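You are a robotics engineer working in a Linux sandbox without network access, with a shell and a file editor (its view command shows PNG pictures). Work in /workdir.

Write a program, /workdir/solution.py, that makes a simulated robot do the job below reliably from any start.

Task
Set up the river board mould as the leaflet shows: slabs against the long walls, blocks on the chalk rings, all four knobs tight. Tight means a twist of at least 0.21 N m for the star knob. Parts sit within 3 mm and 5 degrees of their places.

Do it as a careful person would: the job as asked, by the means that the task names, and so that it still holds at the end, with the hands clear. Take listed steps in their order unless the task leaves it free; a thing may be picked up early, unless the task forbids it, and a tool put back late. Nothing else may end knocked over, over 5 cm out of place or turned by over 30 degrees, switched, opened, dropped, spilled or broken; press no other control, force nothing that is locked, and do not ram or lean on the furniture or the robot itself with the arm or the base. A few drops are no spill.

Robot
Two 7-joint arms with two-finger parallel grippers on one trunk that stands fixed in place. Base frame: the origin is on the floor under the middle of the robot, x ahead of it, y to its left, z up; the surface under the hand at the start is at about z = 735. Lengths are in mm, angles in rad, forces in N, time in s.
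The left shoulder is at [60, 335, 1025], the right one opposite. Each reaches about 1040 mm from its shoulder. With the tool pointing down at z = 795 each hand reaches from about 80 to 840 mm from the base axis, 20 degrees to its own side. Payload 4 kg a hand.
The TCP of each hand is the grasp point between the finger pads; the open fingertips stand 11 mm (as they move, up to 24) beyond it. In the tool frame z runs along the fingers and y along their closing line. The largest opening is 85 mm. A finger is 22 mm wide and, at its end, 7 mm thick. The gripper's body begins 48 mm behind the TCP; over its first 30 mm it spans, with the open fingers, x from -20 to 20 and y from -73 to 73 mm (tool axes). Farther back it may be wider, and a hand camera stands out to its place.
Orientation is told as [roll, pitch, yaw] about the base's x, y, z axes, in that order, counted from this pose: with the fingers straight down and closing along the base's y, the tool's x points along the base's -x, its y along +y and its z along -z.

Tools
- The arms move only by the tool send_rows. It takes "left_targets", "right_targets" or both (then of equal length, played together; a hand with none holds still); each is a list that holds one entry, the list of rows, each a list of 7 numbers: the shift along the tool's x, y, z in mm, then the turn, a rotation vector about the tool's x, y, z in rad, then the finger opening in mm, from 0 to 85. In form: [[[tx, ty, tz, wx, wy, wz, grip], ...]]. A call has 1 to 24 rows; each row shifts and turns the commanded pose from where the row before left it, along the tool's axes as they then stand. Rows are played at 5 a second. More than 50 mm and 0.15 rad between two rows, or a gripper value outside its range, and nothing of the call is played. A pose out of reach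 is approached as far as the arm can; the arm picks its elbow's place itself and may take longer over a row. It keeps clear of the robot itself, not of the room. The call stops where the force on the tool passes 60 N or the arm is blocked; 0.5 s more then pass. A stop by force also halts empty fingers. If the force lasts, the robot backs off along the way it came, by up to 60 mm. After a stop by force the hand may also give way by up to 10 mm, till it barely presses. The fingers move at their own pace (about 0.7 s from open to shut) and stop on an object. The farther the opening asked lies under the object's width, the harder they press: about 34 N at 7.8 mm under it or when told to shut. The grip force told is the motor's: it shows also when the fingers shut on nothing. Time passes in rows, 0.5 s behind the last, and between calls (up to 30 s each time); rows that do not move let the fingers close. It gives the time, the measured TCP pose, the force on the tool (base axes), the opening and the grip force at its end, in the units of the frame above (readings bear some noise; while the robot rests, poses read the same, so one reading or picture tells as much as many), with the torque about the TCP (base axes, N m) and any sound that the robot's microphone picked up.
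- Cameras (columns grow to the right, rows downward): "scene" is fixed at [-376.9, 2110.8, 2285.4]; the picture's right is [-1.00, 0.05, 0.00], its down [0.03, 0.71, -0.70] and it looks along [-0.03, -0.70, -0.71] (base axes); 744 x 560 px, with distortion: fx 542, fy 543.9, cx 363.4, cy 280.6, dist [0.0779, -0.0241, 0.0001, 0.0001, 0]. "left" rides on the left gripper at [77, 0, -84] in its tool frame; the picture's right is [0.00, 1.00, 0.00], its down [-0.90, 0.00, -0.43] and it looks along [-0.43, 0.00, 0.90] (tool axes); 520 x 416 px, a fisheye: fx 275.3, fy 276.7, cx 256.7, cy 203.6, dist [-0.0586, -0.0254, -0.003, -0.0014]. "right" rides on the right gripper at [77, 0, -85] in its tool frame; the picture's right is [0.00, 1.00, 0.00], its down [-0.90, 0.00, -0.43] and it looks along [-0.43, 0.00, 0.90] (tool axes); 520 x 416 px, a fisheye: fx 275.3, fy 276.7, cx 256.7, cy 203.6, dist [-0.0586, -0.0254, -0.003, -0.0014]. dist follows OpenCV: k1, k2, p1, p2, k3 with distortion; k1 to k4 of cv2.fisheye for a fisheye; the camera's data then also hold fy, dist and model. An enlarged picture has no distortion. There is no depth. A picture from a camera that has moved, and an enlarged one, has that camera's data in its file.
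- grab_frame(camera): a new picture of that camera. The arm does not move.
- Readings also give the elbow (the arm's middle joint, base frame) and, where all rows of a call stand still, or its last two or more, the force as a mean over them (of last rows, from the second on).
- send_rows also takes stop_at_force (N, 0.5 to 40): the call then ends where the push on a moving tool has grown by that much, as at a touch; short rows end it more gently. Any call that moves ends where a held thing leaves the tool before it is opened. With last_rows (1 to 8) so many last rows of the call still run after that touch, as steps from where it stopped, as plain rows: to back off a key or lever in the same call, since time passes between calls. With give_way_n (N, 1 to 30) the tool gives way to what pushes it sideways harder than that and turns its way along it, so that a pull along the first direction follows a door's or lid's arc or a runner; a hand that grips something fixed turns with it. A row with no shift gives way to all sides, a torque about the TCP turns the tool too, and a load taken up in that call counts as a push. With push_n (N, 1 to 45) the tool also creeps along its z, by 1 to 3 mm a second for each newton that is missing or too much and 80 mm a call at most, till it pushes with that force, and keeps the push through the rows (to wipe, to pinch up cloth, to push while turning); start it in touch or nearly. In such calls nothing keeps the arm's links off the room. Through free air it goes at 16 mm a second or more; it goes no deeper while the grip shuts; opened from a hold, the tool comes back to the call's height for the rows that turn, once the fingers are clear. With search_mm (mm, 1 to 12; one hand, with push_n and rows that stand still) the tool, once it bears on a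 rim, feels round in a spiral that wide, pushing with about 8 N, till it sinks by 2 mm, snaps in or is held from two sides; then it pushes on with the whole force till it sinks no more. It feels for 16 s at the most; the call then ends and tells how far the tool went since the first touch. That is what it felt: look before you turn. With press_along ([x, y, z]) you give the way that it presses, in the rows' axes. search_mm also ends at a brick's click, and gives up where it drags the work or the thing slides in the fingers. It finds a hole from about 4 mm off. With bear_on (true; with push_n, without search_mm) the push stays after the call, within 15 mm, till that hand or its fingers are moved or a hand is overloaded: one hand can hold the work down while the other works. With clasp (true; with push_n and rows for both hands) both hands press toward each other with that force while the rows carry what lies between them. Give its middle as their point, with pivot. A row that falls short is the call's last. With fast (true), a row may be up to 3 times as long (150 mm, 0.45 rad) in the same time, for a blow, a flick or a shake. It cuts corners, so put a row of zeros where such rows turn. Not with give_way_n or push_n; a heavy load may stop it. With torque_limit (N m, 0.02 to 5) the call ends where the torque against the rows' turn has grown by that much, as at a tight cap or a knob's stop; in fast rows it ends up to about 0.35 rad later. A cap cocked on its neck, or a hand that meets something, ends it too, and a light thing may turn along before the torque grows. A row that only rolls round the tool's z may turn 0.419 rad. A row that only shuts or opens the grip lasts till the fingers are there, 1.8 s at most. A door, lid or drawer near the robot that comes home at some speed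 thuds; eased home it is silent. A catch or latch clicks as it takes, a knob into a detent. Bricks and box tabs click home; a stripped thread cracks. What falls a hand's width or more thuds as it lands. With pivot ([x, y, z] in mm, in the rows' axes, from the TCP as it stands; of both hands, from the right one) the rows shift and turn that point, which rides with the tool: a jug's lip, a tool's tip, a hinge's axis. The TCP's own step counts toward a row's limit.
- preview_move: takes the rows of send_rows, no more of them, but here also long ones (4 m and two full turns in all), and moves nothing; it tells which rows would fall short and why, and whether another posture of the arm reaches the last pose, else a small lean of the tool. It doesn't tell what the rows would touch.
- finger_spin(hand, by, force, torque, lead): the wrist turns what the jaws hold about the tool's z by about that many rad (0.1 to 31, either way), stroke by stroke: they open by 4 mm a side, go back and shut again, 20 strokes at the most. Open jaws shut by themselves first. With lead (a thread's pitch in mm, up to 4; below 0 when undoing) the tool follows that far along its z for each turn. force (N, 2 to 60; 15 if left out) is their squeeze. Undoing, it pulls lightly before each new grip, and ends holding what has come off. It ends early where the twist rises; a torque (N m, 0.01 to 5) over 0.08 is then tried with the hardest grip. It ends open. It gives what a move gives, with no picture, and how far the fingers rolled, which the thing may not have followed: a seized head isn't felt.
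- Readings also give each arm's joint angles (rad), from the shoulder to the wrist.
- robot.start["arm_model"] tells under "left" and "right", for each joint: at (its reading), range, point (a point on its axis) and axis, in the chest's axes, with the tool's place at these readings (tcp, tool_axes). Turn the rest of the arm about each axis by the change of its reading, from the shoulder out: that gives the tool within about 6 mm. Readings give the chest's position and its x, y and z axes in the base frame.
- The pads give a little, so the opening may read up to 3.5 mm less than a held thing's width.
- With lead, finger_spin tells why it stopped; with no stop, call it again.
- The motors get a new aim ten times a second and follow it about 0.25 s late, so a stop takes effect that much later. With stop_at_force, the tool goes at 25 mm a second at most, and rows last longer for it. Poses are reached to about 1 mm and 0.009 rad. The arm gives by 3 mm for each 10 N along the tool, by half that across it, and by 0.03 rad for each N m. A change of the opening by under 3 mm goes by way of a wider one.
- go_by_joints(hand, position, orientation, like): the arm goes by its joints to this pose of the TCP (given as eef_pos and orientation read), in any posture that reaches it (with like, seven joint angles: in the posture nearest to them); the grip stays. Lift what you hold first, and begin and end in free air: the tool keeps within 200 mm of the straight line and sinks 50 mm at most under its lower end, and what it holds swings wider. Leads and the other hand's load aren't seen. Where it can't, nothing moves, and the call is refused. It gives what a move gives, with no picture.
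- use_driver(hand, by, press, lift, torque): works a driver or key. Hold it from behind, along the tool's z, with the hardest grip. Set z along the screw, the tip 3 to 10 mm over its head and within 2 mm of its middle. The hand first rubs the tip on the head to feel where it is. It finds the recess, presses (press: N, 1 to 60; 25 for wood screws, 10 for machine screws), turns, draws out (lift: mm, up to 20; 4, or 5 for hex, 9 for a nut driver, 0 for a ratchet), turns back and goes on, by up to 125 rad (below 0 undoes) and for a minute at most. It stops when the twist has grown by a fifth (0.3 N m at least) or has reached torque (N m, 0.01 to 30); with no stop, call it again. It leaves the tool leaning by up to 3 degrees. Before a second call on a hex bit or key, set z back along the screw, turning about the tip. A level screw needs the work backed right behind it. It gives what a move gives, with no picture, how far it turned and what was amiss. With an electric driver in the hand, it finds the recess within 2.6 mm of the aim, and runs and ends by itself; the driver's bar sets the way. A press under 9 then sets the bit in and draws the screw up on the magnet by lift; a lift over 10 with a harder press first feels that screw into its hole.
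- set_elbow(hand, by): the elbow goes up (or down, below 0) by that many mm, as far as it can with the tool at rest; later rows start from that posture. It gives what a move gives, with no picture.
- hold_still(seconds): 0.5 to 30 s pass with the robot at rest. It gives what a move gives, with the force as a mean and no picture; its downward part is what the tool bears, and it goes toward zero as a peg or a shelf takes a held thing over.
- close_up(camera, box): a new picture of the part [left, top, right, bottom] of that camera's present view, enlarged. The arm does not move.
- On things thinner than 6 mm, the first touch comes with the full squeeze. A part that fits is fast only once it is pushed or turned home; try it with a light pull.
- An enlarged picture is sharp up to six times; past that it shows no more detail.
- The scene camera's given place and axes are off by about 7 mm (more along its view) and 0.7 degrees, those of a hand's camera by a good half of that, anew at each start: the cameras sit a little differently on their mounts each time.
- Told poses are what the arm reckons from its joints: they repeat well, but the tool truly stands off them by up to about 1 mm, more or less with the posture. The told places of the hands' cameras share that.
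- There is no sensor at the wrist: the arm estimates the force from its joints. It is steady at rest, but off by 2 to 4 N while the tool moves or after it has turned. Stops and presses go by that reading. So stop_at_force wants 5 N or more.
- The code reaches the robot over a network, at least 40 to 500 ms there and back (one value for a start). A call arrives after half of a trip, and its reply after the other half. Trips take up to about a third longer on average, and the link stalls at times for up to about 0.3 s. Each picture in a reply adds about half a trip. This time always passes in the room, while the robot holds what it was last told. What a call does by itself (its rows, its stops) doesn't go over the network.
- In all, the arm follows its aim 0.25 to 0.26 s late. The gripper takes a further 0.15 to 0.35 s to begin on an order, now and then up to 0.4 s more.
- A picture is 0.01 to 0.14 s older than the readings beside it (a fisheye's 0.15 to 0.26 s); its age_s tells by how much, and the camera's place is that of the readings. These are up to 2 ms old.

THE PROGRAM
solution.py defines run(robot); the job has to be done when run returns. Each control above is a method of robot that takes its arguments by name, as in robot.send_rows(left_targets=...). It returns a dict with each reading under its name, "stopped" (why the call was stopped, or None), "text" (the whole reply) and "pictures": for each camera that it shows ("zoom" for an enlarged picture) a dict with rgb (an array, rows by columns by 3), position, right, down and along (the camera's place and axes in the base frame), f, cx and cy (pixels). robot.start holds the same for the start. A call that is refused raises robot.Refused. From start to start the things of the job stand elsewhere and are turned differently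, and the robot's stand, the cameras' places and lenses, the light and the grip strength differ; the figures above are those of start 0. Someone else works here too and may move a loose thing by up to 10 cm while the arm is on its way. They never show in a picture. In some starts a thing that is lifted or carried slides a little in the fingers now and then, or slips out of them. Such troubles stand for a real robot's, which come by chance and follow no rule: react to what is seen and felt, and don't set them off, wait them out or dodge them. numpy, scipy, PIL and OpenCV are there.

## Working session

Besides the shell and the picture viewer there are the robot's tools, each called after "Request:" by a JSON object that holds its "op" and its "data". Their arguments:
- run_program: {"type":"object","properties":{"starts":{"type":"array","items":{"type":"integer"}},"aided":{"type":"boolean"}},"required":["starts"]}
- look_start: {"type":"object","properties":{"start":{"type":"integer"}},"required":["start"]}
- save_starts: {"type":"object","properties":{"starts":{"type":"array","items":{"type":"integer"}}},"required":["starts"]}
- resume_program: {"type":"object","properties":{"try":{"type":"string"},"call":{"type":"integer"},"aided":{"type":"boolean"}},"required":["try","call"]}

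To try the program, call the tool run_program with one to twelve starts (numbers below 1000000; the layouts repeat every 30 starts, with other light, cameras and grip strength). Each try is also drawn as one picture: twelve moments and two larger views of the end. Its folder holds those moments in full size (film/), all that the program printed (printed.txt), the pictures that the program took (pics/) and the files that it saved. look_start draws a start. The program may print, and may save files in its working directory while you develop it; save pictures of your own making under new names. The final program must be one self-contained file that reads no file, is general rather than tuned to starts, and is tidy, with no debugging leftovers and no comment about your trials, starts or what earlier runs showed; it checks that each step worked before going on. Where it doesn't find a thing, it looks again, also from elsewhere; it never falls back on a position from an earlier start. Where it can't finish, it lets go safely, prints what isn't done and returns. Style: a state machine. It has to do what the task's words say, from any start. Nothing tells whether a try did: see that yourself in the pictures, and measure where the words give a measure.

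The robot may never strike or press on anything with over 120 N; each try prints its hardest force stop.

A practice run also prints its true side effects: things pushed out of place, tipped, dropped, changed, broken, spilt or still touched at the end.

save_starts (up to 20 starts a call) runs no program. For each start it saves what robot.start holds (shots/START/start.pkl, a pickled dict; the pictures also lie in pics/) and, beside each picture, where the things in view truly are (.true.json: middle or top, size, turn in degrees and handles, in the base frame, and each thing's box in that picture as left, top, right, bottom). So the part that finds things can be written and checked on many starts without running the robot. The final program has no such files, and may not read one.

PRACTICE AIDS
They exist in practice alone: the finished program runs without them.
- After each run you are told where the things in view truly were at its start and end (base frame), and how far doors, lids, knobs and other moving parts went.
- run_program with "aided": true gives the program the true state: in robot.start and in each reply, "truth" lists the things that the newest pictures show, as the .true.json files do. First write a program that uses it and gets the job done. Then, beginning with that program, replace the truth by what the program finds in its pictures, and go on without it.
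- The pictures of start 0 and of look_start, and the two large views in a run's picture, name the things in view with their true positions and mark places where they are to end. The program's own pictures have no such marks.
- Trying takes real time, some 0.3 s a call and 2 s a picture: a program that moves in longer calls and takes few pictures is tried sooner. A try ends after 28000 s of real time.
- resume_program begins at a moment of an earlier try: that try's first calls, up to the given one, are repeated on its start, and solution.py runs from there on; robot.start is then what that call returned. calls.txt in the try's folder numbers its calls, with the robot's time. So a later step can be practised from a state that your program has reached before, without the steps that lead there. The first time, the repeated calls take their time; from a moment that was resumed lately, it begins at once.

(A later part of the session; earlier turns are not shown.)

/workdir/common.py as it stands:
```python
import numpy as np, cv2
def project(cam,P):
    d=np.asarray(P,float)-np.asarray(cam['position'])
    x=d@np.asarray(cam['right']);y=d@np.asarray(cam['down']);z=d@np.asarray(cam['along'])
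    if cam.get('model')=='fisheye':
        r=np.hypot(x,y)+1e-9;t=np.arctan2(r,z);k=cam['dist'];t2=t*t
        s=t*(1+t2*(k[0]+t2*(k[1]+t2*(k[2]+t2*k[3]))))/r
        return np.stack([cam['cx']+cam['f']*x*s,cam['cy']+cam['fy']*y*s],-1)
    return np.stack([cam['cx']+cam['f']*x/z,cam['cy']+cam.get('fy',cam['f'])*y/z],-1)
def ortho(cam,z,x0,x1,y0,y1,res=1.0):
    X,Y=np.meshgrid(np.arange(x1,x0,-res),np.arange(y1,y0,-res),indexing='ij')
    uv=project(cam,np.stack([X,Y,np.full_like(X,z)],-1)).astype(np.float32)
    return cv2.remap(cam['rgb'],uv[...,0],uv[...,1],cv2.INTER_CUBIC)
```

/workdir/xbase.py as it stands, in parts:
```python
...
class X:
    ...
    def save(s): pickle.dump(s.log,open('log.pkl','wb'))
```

View /workdir/pics/a.png

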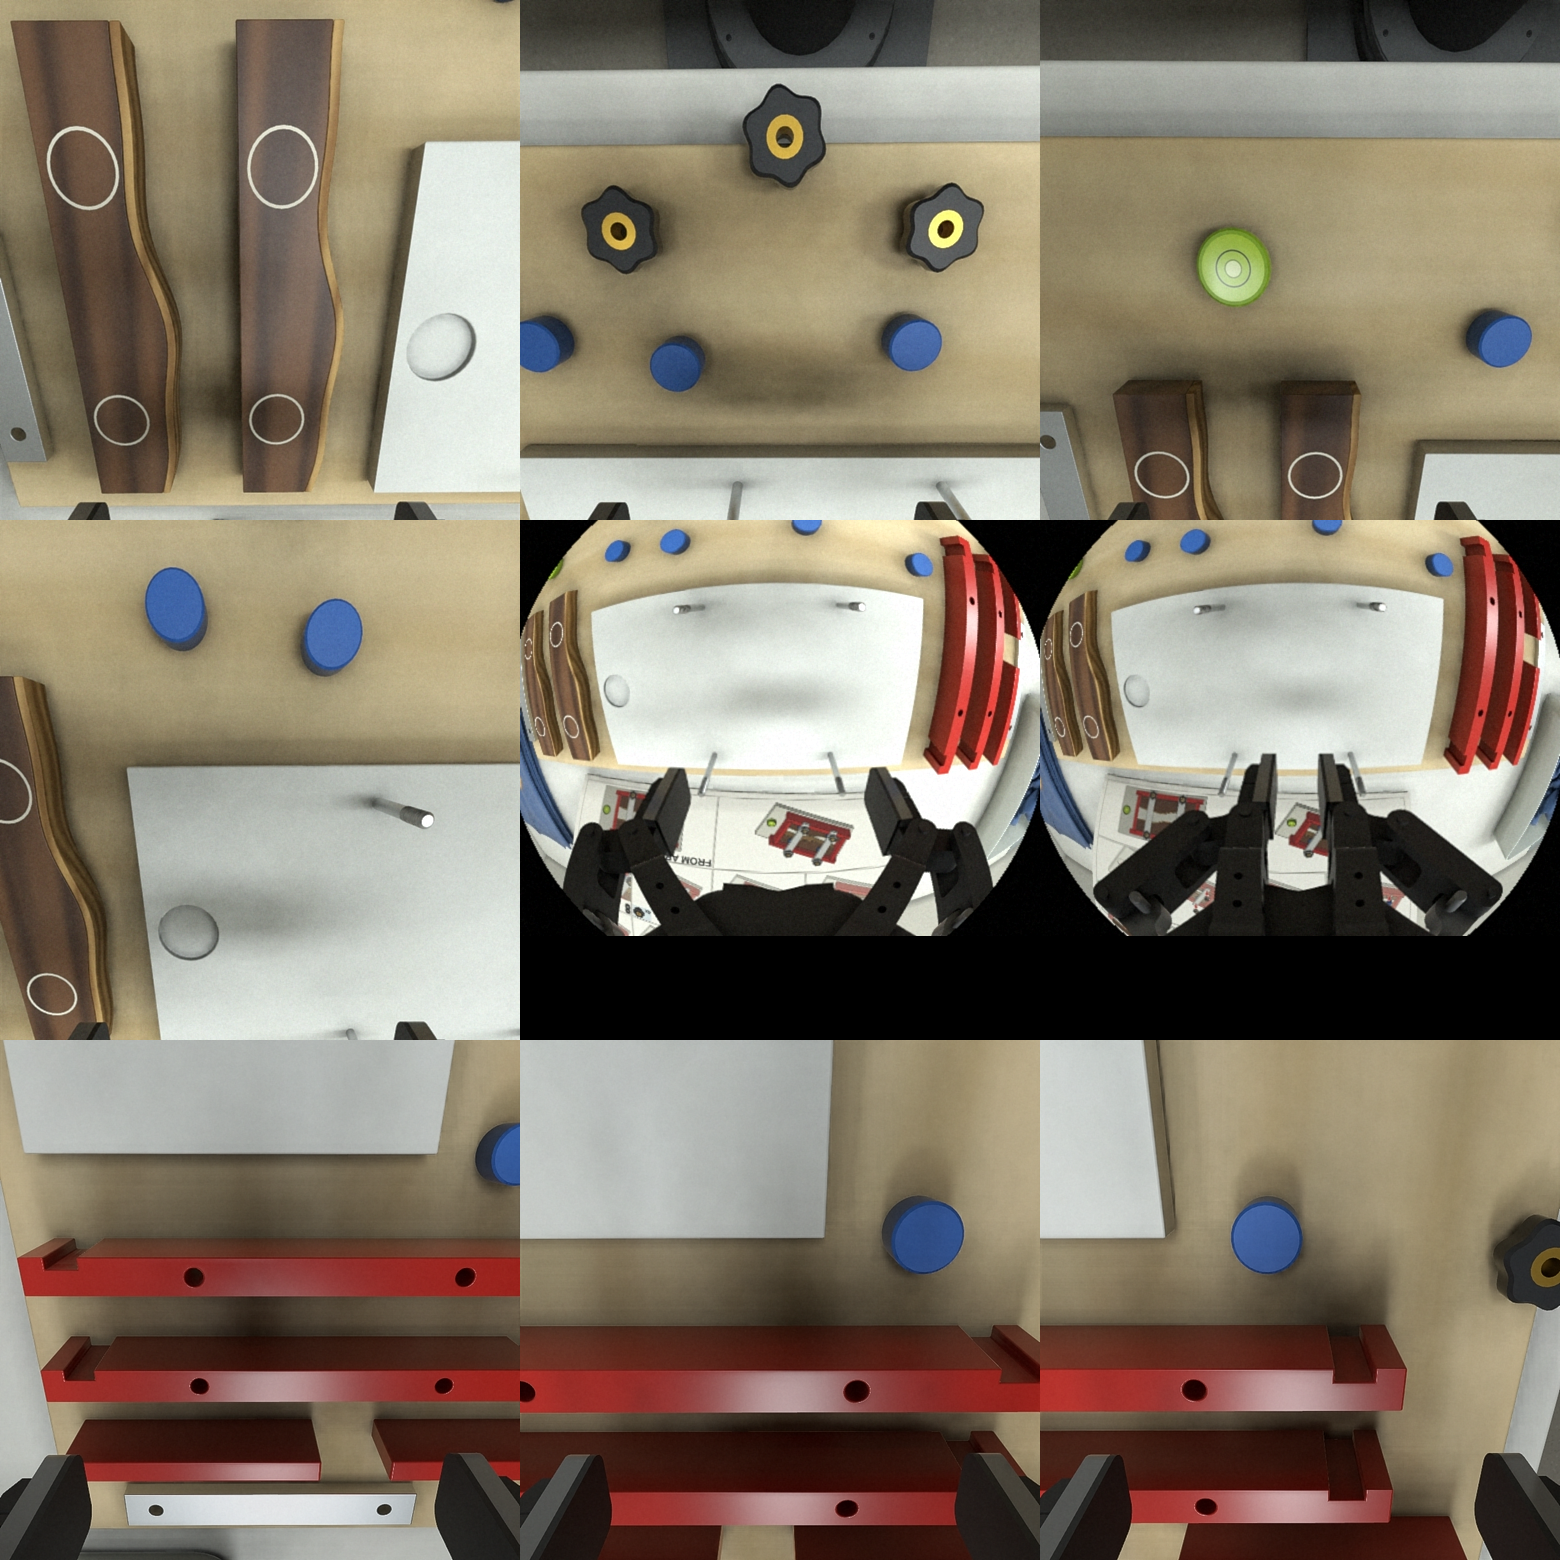

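```bash
cd /workdir; cat > ba0.py <<'E'
import pickle,numpy as np,cv2
from common import *
from scipy.optimize import least_squares
from scipy.spatial.transform import Rotation as Rot
np.set_printoptions(precision=2,suppress=True,linewidth=200)
L=pickle.load(open('runs/005_start5/log.pkl','rb'))
def corr(cam,d):
    R=np.array([cam['right'],cam['down'],cam['along']]).T
    u,_,v=np.linalg.svd(R);R=u@v
    c=dict(cam);R2=R@Rot.from_rotvec(d[:3]).as_matrix()
    c['position']=cam['position']+R@d[3:];c['right'],c['down'],c['along']=R2.T
    return c
def circle_centre(cam,c,r,kind):
    c=np.array(c,float);a=np.linspace(0,2*np.pi,72,endpoint=False);U=np.stack([np.cos(a),np.sin(a),0*a],1)
    img=cv2.GaussianBlur(cam['rgb'].astype(np.float32),(0,0),0.6)
    def prof(c,s):
        uv=project(cam,c+U[:,None]*s[None,:,None]).astype(np.float32)
        if uv.min()<3 or uv[...,0].max()>516 or uv[...,1].max()>img.shape[0]-4: return None
        return cv2.remap(img,uv[...,0],uv[...,1],cv2.INTER_LINEAR)
    def resp(p):
        if kind=='ring': return p.sum(-1)
        if kind=='brass': return -np.gradient(p[...,0]-p[...,2],axis=1)
    best=(-1e9,None)
    for dx in np.arange(-9,9.1,1):
        for dy in np.arange(-9,9.1,1):
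            p=prof(c+[dx,dy,0],r+np.array([-1.,0,1]))
            if p is None: continue
            v=np.percentile(resp(p)[:,1],30)
            if v>best[0]:best=(v,c+[dx,dy,0])
    if best[1] is None: return None
    c=best[1]
    for it in range(4):
        s=r+np.linspace(-2.2,2.2,45);p=prof(c,s)
        if p is None:return None
        g=resp(p);g=np.maximum(g-0.5*(g.max(1)+g.min(1))[:,None],0);rr=(g*s).sum(1)/(g.sum(1)+1e-9)
        A=np.c_[U[:,:2],np.ones(72)];x=np.linalg.lstsq(A,rr,rcond=None)[0];c=c+[x[0],x[1],0]
    if np.std(rr-A@x)>0.3 or abs(x[2]-r)>1:return None
    return c,x[2]
F=[((510+dx,y-5,775),13.2,'ring') for y in(-232,-312) for dx in(-57,57)]+[((x,y,773),7,'brass') for x,y in((315,139),(338,29),(307,-36),(338,-103))]
if __name__=='__main__':
  obs=[]
  for i,l in enumerate(L[:24]):
    for j,(c,r,k) in enumerate(F):
        o=circle_centre(l['cam'],c,r,k)
        if o: obs.append((i,j,project(l['cam'],o[0]),o[1]));
  print(len(obs),[(o[0],o[1]) for o in obs])
  def res(x):
    X=x[6:].reshape(-1,3);out=[]
    for i,j,uv,_ in obs:
        c=L[i]['cam'];out.append((project(corr(c,x[:6]),X[j])-uv)*np.linalg.norm(X[j]-c['position'])/c['f'])
    return np.r_[np.ravel(out),(X[:,2]-[f[0][2] for f in F])*1,x[3:6]*0.01]
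  s=least_squares(res,np.r_[np.zeros(6),np.ravel([f[0] for f in F])],loss='soft_l1',f_scale=0.3)
  print(np.degrees(s.x[:3]),s.x[3:6]);print(s.x[6:].reshape(-1,3))
  r=s.fun[:2*len(obs)].reshape(-1,2)
  for i in range(24): print(i,[tuple(np.round(r[k],2).tolist()) for k,o in enumerate(obs) if o[0]==i])
  np.save('d5r.npy',s.x[:6])
E
python3 ba0.py
```

```text
67 [(0, 0), (0, 1), (0, 7), (2, 5), (2, 6), (2, 7), (3, 5), (4, 4), (4, 5), (4, 7), (5, 5), (5, 6), (5, 7), (6, 0), (6, 1), (6, 3), (6, 5), (6, 7), (7, 5), (7, 6), (7, 7), (8, 0), (8, 6), (8, 7), (9, 6), (10, 1), (10, 4), (10, 5), (10, 6), (10, 7), (11, 5), (12, 0), (12, 1), (12, 2), (12, 3), (13, 0), (13, 1), (13, 2), (13, 3), (14, 0), (14, 1), (14, 2), (14, 3), (15, 1), (15, 2), (15, 3), (16, 0), (16, 4), (16, 5), (16, 6), (16, 7), (17, 5), (17, 6), (17, 7), (18, 0), (18, 2), (18, 3), (18, 7), (19, 0), (19, 2), (20, 0), (20, 1), (20, 2), (20, 3), (21, 1), (22, 0), (22, 1)]
[0.05 0.07 0.07] [-0.45  0.63 -3.8 ]
[[ 455.05 -237.38  774.56]
 [ 565.17 -237.19  774.84]
 [ 455.33 -317.55  775.  ]
 [ 565.44 -317.56  774.71]
 [ 314.12  139.49  773.14]
 [ 337.6    29.45  773.41]
 [ 306.74  -35.69  773.42]
 [ 337.88 -102.48  773.01]]
0 [(-0.34, 0.18), (-0.15, 0.76), (-0.22, -0.07)]
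1 []
2 [(0.28, 0.03), (0.04, 0.24), (0.29, 0.21)]
3 [(-0.17, -0.56)]
4 [(0.07, -0.05), (0.23, 0.13), (0.42, 0.23)]
5 [(-0.16, -0.55), (-0.13, -0.35), (-0.16, -0.62)]
6 [(0.27, 0.04), (0.26, 0.03), (0.42, 0.06), (0.57, 0.4), (0.46, 0.17)]
7 [(-0.04, -0.34), (0.08, -0.29), (-0.2, -0.62)]
8 [(0.03, 0.36), (0.12, 0.4), (-0.07, 0.4)]
9 [(-0.55, -0.39)]
10 [(0.21, -0.01), (0.02, 0.34), (0.18, 0.42), (0.17, 0.36), (0.3, 0.39)]
11 [(-0.43, -0.04)]
12 [(1.35, 0.33), (1.2, 0.0), (1.42, -0.08), (1.06, -0.08)]
13 [(-0.71, -0.03), (-0.48, -0.38), (-0.58, 0.1), (-0.58, -0.2)]
14 [(0.78, 0.41), (1.15, 0.15), (1.22, 0.45), (1.1, 0.27)]
15 [(-0.65, -0.89), (-0.42, -0.6), (-0.67, -0.76)]
16 [(-0.72, -0.1), (-0.76, -0.17), (-0.16, 0.08), (-0.2, -0.12), (-0.18, -0.16)]
17 [(-0.47, -0.2), (-0.33, -0.26), (-0.11, -0.37)]
18 [(0.28, -0.23), (0.28, 0.19), (0.08, 0.13), (-0.06, 0.37)]
19 [(-0.17, -0.66), (-0.21, -0.26)]
20 [(0.62, -0.03), (0.65, 0.48), (0.07, 0.19), (0.06, 0.63)]
21 [(0.06, -0.42)]
22 [(-0.3, 0.31), (-0.23, 0.85)]
23 []
```

```bash
cd /workdir; cat > ba1.py <<'E'
from ba0 import *
obs=[]
for i,l in enumerate(L[:28]):
    if l['tag']=='f':continue
    for j,(c,r,k) in enumerate(F):
        o=circle_centre(l['cam'],c,r,k)
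        if o: obs.append((i,j,project(l['cam'],o[0]),o[1]));
def res(x):
    X=x[10:].reshape(-1,3);out=[]
    for i,j,uv,_ in obs:
        c=L[i]['cam'];off=x[6:8] if 'model' in c else x[8:10]
        out.append((project(corr(c,x[:6]),X[j])+off-uv)*np.linalg.norm(X[j]-c['position'])/c['f'])
    return np.r_[np.ravel(out),(X[:,2]-[f[0][2] for f in F])*1,x[3:6]*0.01,(x[8:10]+.5)*10]
s=least_squares(res,np.r_[np.zeros(10),np.ravel([f[0] for f in F])],loss='soft_l1',f_scale=0.3)
print(np.degrees(s.x[:3]),s.x[3:10]);print(s.x[10:].reshape(-1,3))
r=s.fun[:2*len(obs)].reshape(-1,2)
for i in range(28): 
    if any(o[0]==i for o in obs):print(i,[tuple(np.round(r[k],2).tolist()) for k,o in enumerate(obs) if o[0]==i])
np.save('d5r.npy',s.x[:6])
for i in (12,13,14,15,20,21,22,23):print(L[i]['cam']['position'],L[i]['cam']['along']*1000,L[i]['cam']['age_s'],L[i]['pose'][0],L[i]['cam']['cx'],L[i]['cam']['cy'])
for l in L[::3]:
    p,R=l['pose'];c=l['cam'];print(l['hand'],R.T@(c['position']-p),1000*R.T@c['along'],1000*R.T@c['right'])
E
python3 ba1.py
```

```text
[ 0.13 -0.05  0.03] [-0.25  0.29 -3.76 -0.52 -0.73 -0.5  -0.5 ]
[[ 455.3  -236.88  774.89]
 [ 565.08 -236.83  775.07]
 [ 455.16 -317.21  775.03]
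 [ 565.34 -316.89  774.99]
 [ 313.9   139.21  773.04]
 [ 337.3    29.42  773.07]
 [ 306.48  -35.79  772.97]
 [ 337.84 -102.57  772.94]]
0 [(-0.34, 0.1), (-0.2, 0.42), (-0.49, -0.32)]
2 [(-0.01, -0.21), (-0.12, -0.06), (0.12, -0.0)]
3 [(0.05, 0.05)]
4 [(-0.05, -0.06), (0.04, -0.07), (0.22, 0.02)]
5 [(0.03, -0.22), (0.05, -0.17), (-0.1, -0.25)]
6 [(0.0, -0.09), (0.07, -0.01), (0.12, -0.07), (0.42, 0.24), (0.28, 0.09)]
7 [(0.04, 0.06), (0.16, 0.1), (-0.02, -0.05)]
8 [(-0.27, 0.15), (0.0, 0.22), (-0.14, 0.3)]
9 [(-0.19, 0.03)]
10 [(0.04, -0.21), (-0.04, -0.08), (0.17, 0.16), (0.05, 0.04), (0.17, 0.1)]
11 [(-0.05, 0.17)]
13 [(-0.11, 0.77), (-0.12, 0.0), (-0.07, 0.44), (0.03, 0.16)]
15 [(-0.01, -0.4), (-0.0, -0.33), (0.02, -0.36)]
17 [(-0.58, -0.13), (-0.46, 0.03), (-0.1, 0.09)]
19 [(0.29, 0.12), (0.09, -0.05)]
21 [(0.4, -0.07)]
24 [(-0.1, -0.25), (0.04, 0.02)]
25 [(-0.12, -0.24), (0.04, 0.02)]
26 [(-0.12, -0.15), (0.07, 0.1)]
27 [(-0.12, -0.24), (0.04, 0.03)]
[ 482.3 -251.2  964.8] [ 429.3    4.  -903.1] 0.165 [ 558.9 -250.1  879.6] 256.7 203.6
[ 482.3 -250.7  965. ] [ 429.2    3.3 -903.2] 0.159 [ 558.9 -250.1  879.6] 250.3 432.8
[ 483.3 -340.6  966.3] [ 428.2   -3.9 -903.7] 0.182 [ 560.  -340.2  881.2] 256.7 203.6
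[ 483.6 -340.1  966.4] [ 428.4   -4.5 -903.6] 0.166 [ 560.  -340.2  881.2] 250.3 432.8
[ 443.  -122.2  975.2] [ 432.9    3.7 -901.4] 0.163 [ 520.3 -121.4  890.7] 256.7 203.6
[ 443.1 -122.3  975.2] [ 432.9    3.7 -901.4] 0.19 [ 520.3 -121.4  890.7] 250.3 432.8
[462.6   0.1 984.6] [ 427.8    2.4 -903.8] 0.176 [539.4   0.7 899.8] 256.7 203.6
[462.7  -0.2 984.9] [ 428.6    2.6 -903.5] 0.173 [539.4   0.7 899.8] 250.3 432.8
right [ 76.93  -0.18 -84.35] [-429.3    -0.47  903.16] [  -1.1 1000.    -0.1]
right [ 76.46  -0.15 -84.95] [-428.55   -0.37  903.57] [  0.82 999.99   0.8 ]
right [ 76.5    0.38 -84.7 ] [-431.5    -1.39  902.1 ] [  -0.39 1000.      1.3 ]
right [ 77.04   0.25 -85.06] [-432.43    2.43  901.76] [  1.19 999.97  -2.  ]
right [ 76.6   -0.83 -85.21] [-429.29    0.34  903.11] [  -0.6  1000.02   -0.7 ]
right [ 76.4   -0.14 -85.2 ] [-428.41   -2.74  903.6 ] [  -0.3  1000.01    2.9 ]
right [ 76.95  -0.46 -84.83] [-430.21    0.87  902.69] [   0.3  1000.03   -0.9 ]
right [ 76.94  -0.71 -84.74] [-430.18    0.49  902.71] [  -0.92 1000.02   -1.  ]
right [ 76.8   -0.49 -85.1 ] [-428.59    0.47  903.51] [  -0.9  1000.02   -0.9 ]
right [ 77.1   -0.39 -85.  ] [-428.59    0.47  903.51] [  -0.9  1000.02   -0.9 ]
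left [ 76.19  -0.45 -84.73] [-431.13    1.75  902.28] [  -0.5  1000.02   -2.1 ]
left [ 75.97   0.14 -84.85] [-430.6     0.79  902.54] [   0.29 1000.     -0.7 ]
```

```bash
cd /workdir; cat > geo.py <<'E'
from ba0 import *
from PIL import Image
d=np.load('d5r.npy')
def C(i,dd=None):
    c=corr(L[i]['cam'],d if dd is None else dd);c['cx']-=.5;c['cy']-=.5;return c
def grid(c,z,x0,x1,y0,y1,res,step=10):
    im=ortho(c,z,x0,x1,y0,y1,res).copy()
    for x in np.arange(np.ceil(x0/step)*step,x1,step):
        r=int(round((x1-x)/res));cv2.putText(im,str(int(x)),(0,r),0,.35,(255,0,255),1)
        for y in np.arange(np.ceil(y0/step)*step,y1,step):
            cv2.circle(im,(int(round((y1-y)/res)),r),1,(0,255,255),-1)
    for y in np.arange(np.ceil(y0/step)*step,y1,step): cv2.putText(im,str(int(y)),(int((y1-y)/res)-10,10),0,.35,(255,0,255),1)
    return im
if __name__=='__main__':
    a=grid(C(13),775,400,620,-265,-195,.2);b=grid(C(21),765,400,620,-190,-40,.2)
    e=grid(C(17),773,290,510,-125,-75,.2)
    Image.fromarray(np.hstack([a,b,e])).save('pics/a.png')
E
python3 geo.py
```

```text
(no output)
```

View /workdir/pics/a.png

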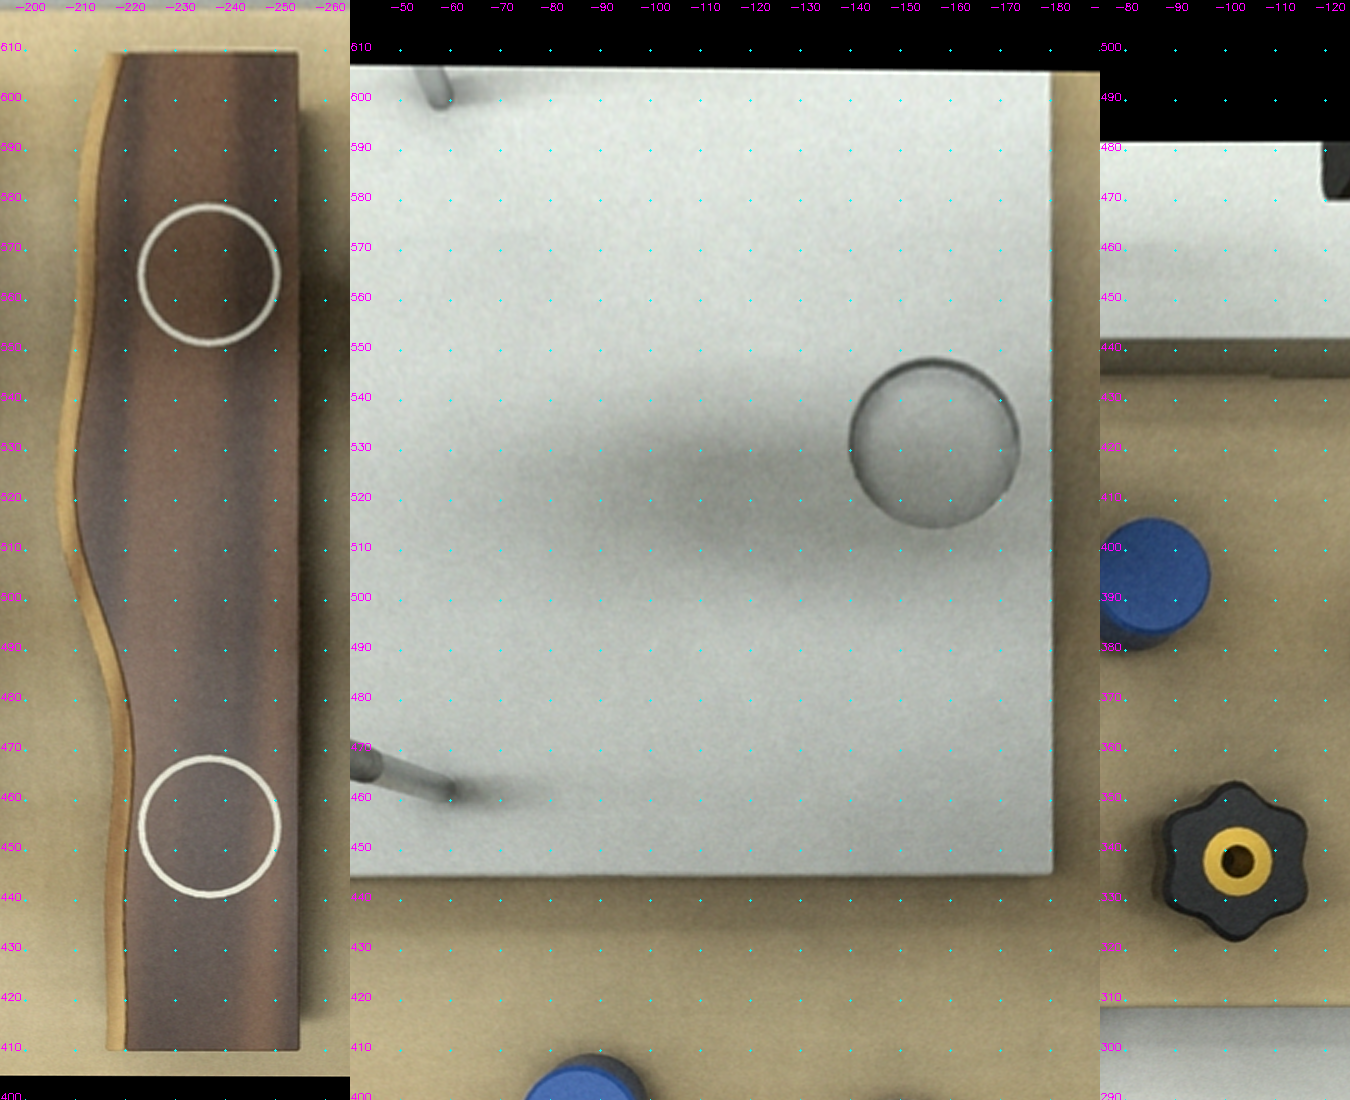

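```bash
mkdir -p /workdir/src; cd /workdir; cat > src/a_geom.py <<'E'
# ---------------------------------------------------------------- rigid frames

EX, EY, EZ = np.eye(3)
TOOL_DOWN = np.diag([-1.0, 1.0, -1.0])


def turn(vector):
    """Rotation matrix of a rotation vector."""
    return Rotation.from_rotvec(np.array(vector, float)).as_matrix()


def turn_of(rot):
    return Rotation.from_matrix(rot).as_rotvec()


def about(axis, degrees):
    return turn(np.asarray(axis) * math.radians(degrees))


def frame(place=(0, 0, 0), rot=None):
    pose = np.eye(4)
    pose[:3, 3] = place
    if rot is not None:
        pose[:3, :3] = rot
    return pose


def inverse(pose):
    return frame(-pose[:3, :3].T @ pose[:3, 3], pose[:3, :3].T)


def carry(pose, points):
    return np.asarray(points, float) @ pose[:3, :3].T + pose[:3, 3]


def shifted(pose, by):
    return frame(pose[:3, 3] + by, pose[:3, :3])


def unit(vectors):
    vectors = np.asarray(vectors, float)
    return vectors / (np.linalg.norm(vectors, axis=-1, keepdims=True) + 1e-12)


def size(vector):
    return float(np.linalg.norm(vector))


def angle_between(a, b):
    return math.degrees(math.acos(np.clip(unit(a) @ unit(b), -1, 1)))


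def heading(vector):
    return math.degrees(math.atan2(vector[1], vector[0]))


def wrapped(degrees, period=360.0):
    return (degrees + period / 2) % period - period / 2


def swing(a, b):
    """The least rotation that takes direction a to direction b."""
    return turn(unit(np.cross(a, b)) * math.radians(angle_between(a, b)))


def pointing_down(place, yaw):
    return frame(place, about(EZ, yaw) @ TOOL_DOWN)


def box_between(low, high, pose=None):
    """An oriented box: its pose and its half sizes."""
    low, high = np.minimum(low, high).astype(float), np.maximum(low, high).astype(float)
    middle = frame((low + high) / 2)
    return (middle if pose is None else pose @ middle), (high - low) / 2


def placed(boxes, pose):
    return [(pose @ middle, half) for middle, half in boxes]


def hidden_by(boxes, eye, points, margin=0.0):
    """Which of the points lie behind one of the boxes, seen from the eye."""
    hidden = np.zeros(len(points), bool)
    for middle, half in boxes:
        start = (eye - middle[:3, 3]) @ middle[:3, :3]
        way = (points - eye) @ middle[:3, :3] + 1e-9
        a, b = (-half - margin - start) / way, (half + margin - start) / way
        enter, leave = np.minimum(a, b).max(1), np.maximum(a, b).min(1)
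        hidden |= (enter < leave) & (leave > 0) & (enter < 1 - 3.0 / np.linalg.norm(way, axis=1))
    return hidden


def distance_to(boxes, points):
    """Signed distance from each point to the nearest box."""
    nearest = np.full(len(points), 1e3)
    for middle, half in boxes:
        out = np.abs((points - middle[:3, 3]) @ middle[:3, :3]) - half
        nearest = np.minimum(nearest, np.linalg.norm(np.maximum(out, 0), axis=1) + np.minimum(out.max(1), 0))
    return nearest


E
cat > src/_head.py <<'E'
import itertools
import math

import cv2
import numpy as np
from scipy.spatial.transform import Rotation


E
cat > geo2.py <<'E'
from geo import *
c=C(25)
def vert(c,x,y0,y1,z0,z1,res):
    Z,Y=np.meshgrid(np.arange(z1,z0,-res),np.arange(y1,y0,-res),indexing='ij')
    uv=project(c,np.stack([np.full_like(Z,x),Y,Z],-1)).astype(np.float32)
    im=cv2.remap(c['rgb'],uv[...,0],uv[...,1],cv2.INTER_CUBIC)
    for z in np.arange(np.ceil(z0/10)*10,z1,10):
        cv2.putText(im,str(int(z)),(0,int((z1-z)/res)),0,.35,(255,0,255),1)
        for y in np.arange(np.ceil(y0/10)*10,y1,10): cv2.circle(im,(int(round((y1-y)/res)),int(round((z1-z)/res))),1,(0,255,255),-1)
    return im
a=grid(c,765,430,630,-200,150,.35)
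b=np.hstack([vert(C(i),462,-70,-40,760,840,.15) for i in (21,25,7,5,9)])
Image.fromarray(np.vstack([a,b[:,:a.shape[1]]])).save('pics/a.png')
E
python3 geo2.py
```

```text
Traceback (most recent call last):
  File "/workdir/geo2.py", line 13, in <module>
    Image.fromarray(np.vstack([a,b[:,:a.shape[1]]])).save('pics/a.png')
                    ~~~~~~~~~^^^^^^^^^^^^^^^^^^^^^^
ValueError: all the input array dimensions except for the concatenation axis must match exactly, but along dimension 1, the array at index 0 has size 1001 and the array at index 1 has size 1000
```

View /workdir/pics/a.png

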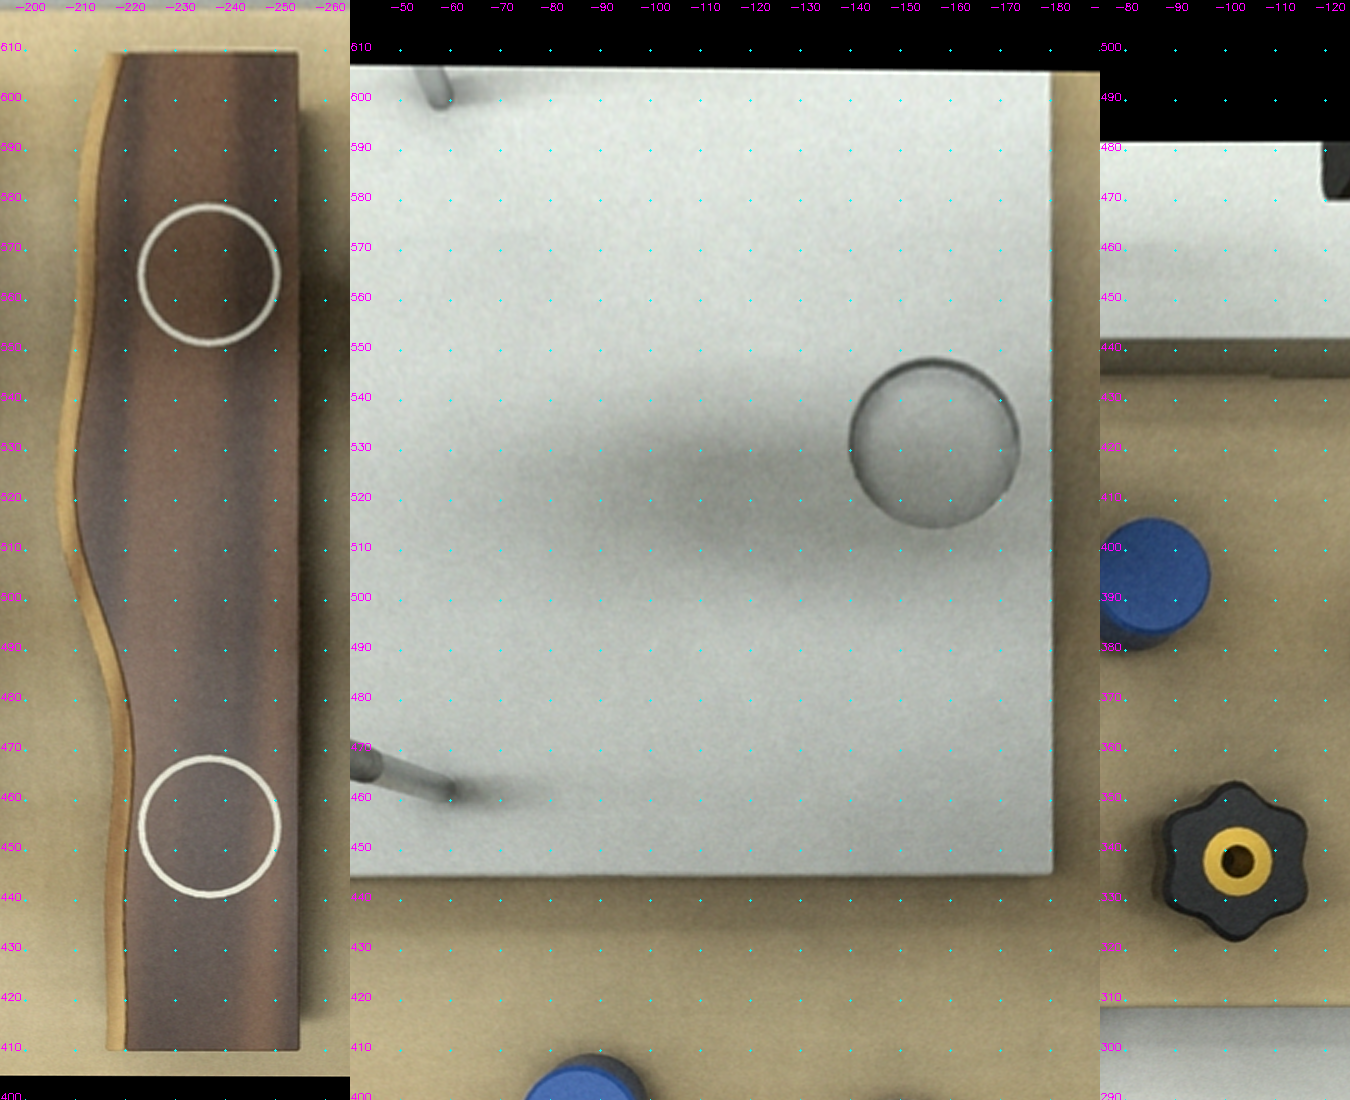

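```bash
cd /workdir; cat > src/b_view.py <<'E'
# ---------------------------------------------------------------- pictures

class View:
    """One picture of a hand camera, with the state of that hand when it was taken."""

    def __init__(self, picture, arm):
        self.arm, self.lens = arm, {k: v for k, v in picture.items() if k != "rgb"}
        self.rgb = cv2.GaussianBlur(np.asarray(picture["rgb"], np.float32), (0, 0), 0.6)
        self.told = told_camera(picture)
        self.tool = self.told @ inverse(arm.told_mount)
        self.gap = arm.gap
        self.fisheye = picture.get("model") == "fisheye"

    @property
    def camera(self):
        return self.tool @ self.arm.mount

    @property
    def eye(self):
        return self.camera[:3, 3]

    def pixels(self, points):
        return project(self.lens, carry(inverse(self.camera), points))

    def covers(self, pixels, border=3):
        rows, cols = self.rgb.shape[:2]
        u, v = pixels[..., 0], pixels[..., 1]
        inside = (u > border) & (v > border) & (u < cols - 1 - border) & (v < rows - 1 - border)
        if self.fisheye:
            inside &= np.hypot(u - self.lens["cx"], v - self.lens["cy"]) < 0.93 * self.lens["f"]
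        return inside

    def sample(self, pixels, image=None):
        flat = np.asarray(pixels, np.float32).reshape(-1, 2)
        count = len(flat)
        flat = np.resize(flat, (count // 1024 + 1, 1024, 2))
        image = self.rgb if image is None else image
        values = cv2.remap(image, flat, None, cv2.INTER_LINEAR, borderMode=cv2.BORDER_REPLICATE)
        return values.reshape(-1, *image.shape[2:])[:count].reshape(*pixels.shape[:-1], *image.shape[2:])

    def behind_gripper(self, points):
        return hidden_by(placed(gripper_boxes(self.gap), self.tool), self.eye, points, 1.0)


def told_camera(picture):
    u, _, v = np.linalg.svd(np.array([picture["right"], picture["down"], picture["along"]]).T)
    return frame(picture["position"], u @ v)


def project(lens, points):
    """Pixel indices of points given in the camera's own frame."""
    x, y, z = points[..., 0], points[..., 1], points[..., 2]
    if lens.get("model") == "fisheye":
        radius = np.hypot(x, y) + 1e-9
        angle = np.minimum(np.arctan2(radius, z), 1.3)
        k, square = lens["dist"], angle * angle
        scale = angle * (1 + square * (k[0] + square * (k[1] + square * (k[2] + square * k[3])))) / radius
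    else:
        scale = 1 / np.maximum(z, 1e-3)
    return np.stack([lens["cx"] - 0.5 + lens["f"] * x * scale,
                     lens["cy"] - 0.5 + lens.get("fy", lens["f"]) * y * scale], -1)


E
cat > xb2.py <<'E'
import pickle,time
np.set_printoptions(precision=2,suppress=True,linewidth=200)
LOG=[];OUT=open('out.txt','w') 
def say(*a): print(*a,file=OUT,flush=True)
class A:
    def __init__(s,robot,side):
        s.robot=robot;s.side=side;s.read(robot.start);s.aim=s.tool.copy();s.opening=85.
        s.lens=robot.start['pictures'][side]
        s.told_mount=inverse(s.tool)@told_camera(s.lens);s.mount=s.told_mount.copy()
    def read(s,r):
        h=s.side;s.r=r;s.tool=frame(r[h+'_eef_pos'],Rotation.from_euler('xyz',r[h+'_orientation']).as_matrix()@TOOL_DOWN);s.gap=r[h+'_finger_gap'];s.force=np.array(r[h+'_force'])
    def show(s,tag=''):
        r=s.r;h=s.side
        say(tag,r['time'],h[0],r[h+'_eef_pos'],r[h+'_orientation'],'lag',s.aim[:3,3]-s.tool[:3,3],'F',r[h+'_force'],'M',r[h+'_moment'],'gap',r[h+'_finger_gap'],r[h+'_grasp_force'],'q7',r[h+'_joint angles'][6],r['stopped'] or '',[l for l in r['text'].split('\n') if not l.startswith(('time','left_','right_','chest','left joints','right joints'))] or '')
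    def rows(s,rows,tag='',**kw):
        for i in range(0,len(rows),24):
            s.read(s.robot.send_rows(**{s.side+'_targets':[[list(map(float,x)) for x in rows[i:i+24]]]},**kw))
            for x in rows[i:i+24]: s.aim=s.aim@frame(x[:3],turn(x[3:6]))
            if s.r['stopped'] or 'push_n' in kw or 'give_way_n' in kw: s.aim=s.tool.copy();break
        s.show(tag)
    def yaw(s,P):
        R=P[:3,:3];R=swing(R[:,2],-EZ)@R;y=heading(-R[:,0]);p=P[:3,3];sg=1 if s.side=='left' else -1
        mid=heading(p-[60,335*sg,0])+sg*160
        return mid+wrapped(y-mid)
    def move(s,P,g=None,step=40,rest=0,tag='move',**kw):
        if g is not None:s.opening=g
        a=s.aim;ya,yb=s.yaw(a),s.yaw(P)
        ta=turn_of((about(EZ,ya)@TOOL_DOWN).T@a[:3,:3]);tb=turn_of((about(EZ,yb)@TOOL_DOWN).T@P[:3,:3])
        n=int(max(size(P[:3,3]-a[:3,3])/step,(abs(math.radians(yb-ya))+size(tb-ta))/0.145))+1
        rows=[];last=a
        for u in np.arange(1,n+1)/n:
            q=frame(a[:3,3]*(1-u)+P[:3,3]*u,about(EZ,ya+(yb-ya)*u)@TOOL_DOWN@turn(ta+(tb-ta)*u))
            d=inverse(last)@q;rows.append([*d[:3,3],*turn_of(d[:3,:3]),s.opening]);last=q
        s.rows(rows+[[0]*6+[s.opening]]*rest,tag,**kw)
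    def go(s,p,yaw,**kw): s.move(pointing_down(p,yaw),**kw)
    def by(s,d,**kw): s.move(shifted(s.aim,d),**kw)
    def grip(s,g):
        s.opening=g;s.rows([[0]*6+[g]],'grip')
    def hold(s,t=1):
        s.read(s.robot.hold_still(seconds=t));s.show('hold')
    def pic(s,tag,at=None,r=30,box=None):
        if at is not None:
            c=s.tool@s.mount;q=carry(inverse(c),at);uv=project(s.lens,q);w=r*275/size(q)
            box=[max(0,uv[0]-w),max(0,uv[1]-w),min(520,uv[0]+w),min(416,uv[1]+w)]
        f=s.robot.close_up(camera=s.side,box=[int(b) for b in box]) if box is not None else s.robot.grab_frame(camera=s.side)
        c=list(f['pictures'].values())[0]
        LOG.append(dict(tag=tag,hand=s.side,cam=c,tool=s.tool,gap=s.gap,told_mount=s.told_mount,box=box))
        pickle.dump(LOG,open('log.pkl','wb'))
E
cat > x2.py <<'E'
def run(robot):
    l,r=A(robot,'left'),A(robot,'right');t0=time.time()
    c=np.array([630,40,765.])
    l.go([450,330,1000],20)
    for p,yaw,tilt in (([600,40,960],0,0),([600,40,960],-90,0),([600,40,960],-180,0),([600,40,960],-270,0),([600,40,950],0,25),([660,40,900],0,0)):
        r.move(frame(p,about(EY,tilt)@about(EZ,yaw)@TOOL_DOWN),rest=5);r.pic('cal');r.pic('calz',c,130)
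    r.move(frame([520,-15,830],about(EY,-30)@TOOL_DOWN),rest=5);r.pic('stud');r.pic('studz',[562,-15,795],40)
    r.move(frame([560,-110,850],about(EY,-20)@TOOL_DOWN),rest=5);r.pic('recess',[630,-106,765],40)
    r.go([430,-213,900],0)
    r.move(frame([400,-213,800],about(EY,-40)@TOOL_DOWN),rest=5);r.pic('level',[436,-213,760],30)
    r.go([400,-37,900],0)
    r.move(frame([400,-37,805],about(EY,-50)@TOOL_DOWN),rest=5);r.pic('knobside',[438,-37,763],30)
    r.go([400,-37,900],0)
    r.go([440,150,850],0,rest=5);r.pic('tipped',[384,150,749],30)
    r.go([384,150,830],-90,rest=5);r.pic('tipped',[384,150,749],30)
    r.go([384,150,830],0,rest=5);r.pic('tipped',[384,150,749],30)
    r.go([384,150,830],-180,rest=5);r.pic('tipped',[384,150,749],30)
    r.go([450,-100,1000],0)
    r.go([480,-120,1000],0,rest=3)
    l.move(frame([480,120,960],about(EX,-60)@about(EZ,270)@TOOL_DOWN),rest=5)
    for g in (85,40,16):
        r.grip(g);r.hold(.5);l.pic('other');LOG[-1]['other']=(r.tool,r.gap)
    r.go([480,-120,1000],-90,rest=5)
    for g in (85,40,16):
        r.grip(g);r.hold(.5);l.pic('other',carry(r.tool,[0,0,-50]),110);LOG[-1]['other']=(r.tool,r.gap)
    r.go([480,-120,1000],-1,rest=5);l.pic('other',carry(r.tool,[30,0,-50]),120);LOG[-1]['other']=(r.tool,r.gap)
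    l.go([480,150,1000],270)
    r.go([450,-300,1000],0,g=85)
    for p,yaw,tilt in (([600,40,960],270,0),([600,40,960],180,0),([600,40,960],90,0),([600,40,960],0,0),([600,40,950],0,25),([660,40,900],0,0)):
        l.move(frame(p,about(EY,tilt)@about(EZ,yaw)@TOOL_DOWN),rest=5);l.pic('cal');l.pic('calz',c,130)
    l.go([560,225,850],5,rest=5);l.pic('wall',[490,225,793],35);l.pic('wall',[535,225,793],35)
    l.go([620,325,900],5,rest=5);l.pic('bar',[545,325,763],35)
    l.go([620,450,1000],20,rest=5);l.pic('tub')
    l.go([680,300,1000],20,rest=5);l.pic('tub')
    l.move(frame([480,400,930],about(EY,-30)@about(EZ,20)@TOOL_DOWN),rest=5);l.pic('tub')
    say(time.time()-t0)
E
cat src/_head.py src/a_geom.py src/b_view.py xb2.py x2.py > solution.py
```

```text
(no output)
```

Request:
{"op": "run_program", "data": {"starts": [2]}}

```text
start 2: the program ran to its end; ended at 170 s after 97 calls; force stops 0; side effects: none; picture: runs/006_start2/film.png
truly, at the start (base frame, mm): long mould wall middle [548.0, 188.0, 773.0], turned 1.0 degrees; short mould wall middle [481.0, 311.0, 773.0], turned 101.0 degrees; live-edge walnut slab middle [610.0, -232.0, 764.0], turned 0.0 degrees; clamp bar middle [610.0, 325.0, 758.0], turned 0.0 degrees; long mould wall middle [590.0, 225.0, 773.0], turned 180.0 degrees; short mould wall middle [651.0, 273.0, 773.0], turned 0.0 degrees; live-edge walnut slab middle [610.0, -312.0, 764.0], turned 0.0 degrees; clamp bar middle [527.0, -428.0, 753.0], turned -49.0 degrees; hold-down block middle [467.0, 137.0, 762.0], turned 82.0 degrees; hold-down block middle [480.0, 71.0, 762.0], turned -6.0 degrees; hold-down block middle [500.0, -16.0, 762.0], turned -90.0 degrees; hold-down block middle [506.0, -62.0,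 762.0], turned -69.0 degrees; round spirit level middle [436.0, -213.0, 760.0], turned 143.0 degrees; star knob middle [384.0, 150.0, 749.0], turned -91.0 degrees; star knob middle [415.0, 16.0, 763.0], turned -9.0 degrees; star knob middle [438.0, -37.0, 763.0], turned -90.0 degrees
truly, at the end (base frame, mm): long mould wall middle [548.0, 188.0, 773.0], turned 1.0 degrees; short mould wall middle [481.0, 311.0, 773.0], turned 101.0 degrees; live-edge walnut slab middle [610.0, -232.0, 764.0], turned 0.0 degrees; clamp bar middle [610.0, 325.0, 758.0], turned 0.0 degrees; long mould wall middle [590.0, 225.0, 773.0], turned 180.0 degrees; short mould wall middle [651.0, 273.0, 773.0], turned 0.0 degrees; live-edge walnut slab middle [610.0, -312.0, 764.0], turned 0.0 degrees; clamp bar middle [527.0, -428.0, 753.0], turned -49.0 degrees; hold-down block middle [467.0, 137.0, 762.0], turned 82.0 degrees; hold-down block middle [480.0, 71.0, 762.0], turned -6.0 degrees; hold-down block middle [500.0, -16.0, 762.0], turned -90.0 degrees; hold-down block middle [506.0, -62.0, 762.0], turned -69.0 degrees; round spirit level middle [436.0, -213.0, 760.0], turned 143.0 degrees; star knob middle [384.0, 150.0, 749.0], turned -91.0 degrees; star knob middle [415.0, 16.0, 763.0], turned -9.0 degrees; star knob middle [438.0, -37.0, 763.0], turned -90.0 degrees
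```

```bash
cd /workdir; tail -1 runs/006_start2/out.txt; grep -o "lag \[[^]]*\]" runs/006_start2/out.txt | tr '\n' ' '; grep -E "\['" runs/006_start2/out.txt | cut -c1-400; cat > sheet.py <<'E'
import pickle,sys,numpy as np,cv2
from PIL import Image
def sheet(ims,name='pics/a.png',w=3,s=520):
    W=Image.new('RGB',(s*w,s*((len(ims)+w-1)//w)))
    for k,im in enumerate(ims):
        im=Image.fromarray(np.clip(im,0,255).astype(np.uint8));f=s/max(im.size);W.paste(im.resize((int(im.size[0]*f),int(im.size[1]*f)),Image.LANCZOS),(k%w*s,k//w*s))
    W.save(name)
if __name__=='__main__':
    L=pickle.load(open(sys.argv[1]+'/log.pkl','rb'))
    if len(sys.argv)<3: print([(i,l['tag']) for i,l in enumerate(L)])
    else:
        ix=eval(sys.argv[2]);w=int(sys.argv[3]) if len(sys.argv)>3 else 3
        sheet([cv2.putText(np.array(L[i]['cam']['rgb']),str(i),(5,20),0,.7,(255,0,255),2) for i in ix],w=w,s=int(sys.argv[4]) if len(sys.argv)>4 else 520)
E
python3 sheet.py runs/006_start2; python3 sheet.py runs/006_start2 "[13,14,15,16,17,18,19,20,21,23,24,26,27,40,42,43]" 4 440
```

```text
134.239084482193
lag [0.1 0.  0.2] lag [-0.1  0.3 -0.1] lag [-0.4  0.1 -0.3] lag [-0.4 -0.  -0.3] lag [-0.5  0.7  0.4] lag [-0.7 -1.   2.4] lag [ 4.6 30.5 -1.4] lag [  8.  -48.2   8.1] lag [ 63.8 -41.2   8.6] lag [ 101.3 -122.8   19.1] lag [  74.6 -125.3  -57.9] lag [-52.5 -75.2 -52.3] lag [-16.2 -98.9 -62.3] lag [-52.7 -75.2 -51.7] lag [-93.4  -7.4 -56.1] lag [-99.  -36.6 -84.7] lag [-99.1 -37.3 -84.9] lag [-99.1 -37.  -84.3] lag [-21.1   1.4 -26.8] lag [ -4.2  11.6 -12.4] lag [-0.1  0.2 -0.3] lag [ -4.1  11.5 -12.4] lag [ -4.1  11.5 -12.4] lag [ -4.1  11.5 -12.4] lag [ -4.1  11.5 -12.4] lag [ -4.1  11.5 -12.4] lag [ -4.1  11.5 -12.4] lag [ -4.4  11.2 -12.4] lag [ -4.4  11.2 -12.4] lag [ -4.4  11.2 -12.4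] lag [ -4.4  11.2 -12.4] lag [ -4.4  11.2 -12.4] lag [ -4.4  11.2 -12.4] lag [ -4.4  11.2 -12.4] lag [ -3.9  11.4 -12. ] lag [-0.1  0.5 -1.1] lag [ 81.2 -26.8 -20.7] lag [0.7 0.3 0. ] lag [ 0.4  0.6 -0.3] lag [ 0.7  0.2 -0.3] lag [ 0.5  0.3 -0.5] lag [ 2.5  0.1 -1.4] lag [-3.2 -0.9 -9.6] lag [-8.7  0.4  2.4] lag [-2.1 -0.9 -3.5] lag [ 9.6 -0.7 -3. ] lag [  9.5  -0.6 -10.3] lag [ 0.  -0.3 12.5] move 33.6 r [600.7, 41.0, 947.6] [0.03, 0.377, -0.527] lag [-0.7 -1.   2.4] F [2.6, 0.2, -2.0] M [0.11, 0.35, 0.4] gap 85.2 0.1 q7 2.032  ['right hand out of reach, approached as far as the arm can: row 9 (row 9: joint 4, 6 at its end (1 is at the shoulder); short by 2.0 mm and 0.14 rad)']
move 60.2 r [533.4, 157.4, 906.1] [0.035, 0.478, -0.52] lag [-93.4  -7.4 -56.1] F [3.1, -0.2, -4.0] M [0.33, 0.59, 0.42] gap 85.2 0.0 q7 1.887  ['right hand out of reach, approached as far as the arm can: row 4 (row 4: joint 4 at its end (1 is at the shoulder); short by 7.0 mm and 0.0 rad)']
move 148.1 l [597.5, 39.9, 951.4] [-0.005, 0.318, -0.002] lag [ 2.5  0.1 -1.4] F [-0.8, 0.3, -2.1] M [-0.01, -0.08, 0.07] gap 85.2 0.1 q7 2.642  ['left hand out of reach, approached as far as the arm can: row 4 (row 4: joint 6 at its end (1 is at the shoulder); short by 3.0 mm and 0.122 rad)']
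[(0, 'cal'), (1, 'calz'), (2, 'cal'), (3, 'calz'), (4, 'cal'), (5, 'calz'), (6, 'cal'), (7, 'calz'), (8, 'cal'), (9, 'calz'), (10, 'cal'), (11, 'calz'), (12, 'stud'), (13, 'studz'), (14, 'recess'), (15, 'level'), (16, 'knobside'), (17, 'tipped'), (18, 'tipped'), (19, 'tipped'), (20, 'tipped'), (21, 'other'), (22, 'other'), (23, 'other'), (24, 'other'), (25, 'other'), (26, 'other'), (27, 'other'), (28, 'cal'), (29, 'calz'), (30, 'cal'), (31, 'calz'), (32, 'cal'), (33, 'calz'), (34, 'cal'), (35, 'calz'), (36, 'cal'), (37, 'calz'), (38, 'cal'), (39, 'calz'), (40, 'wall'), (41, 'wall'), (42, 'bar'), (43, 'tub'), (44, 'tub'), (45, 'tub')]
```

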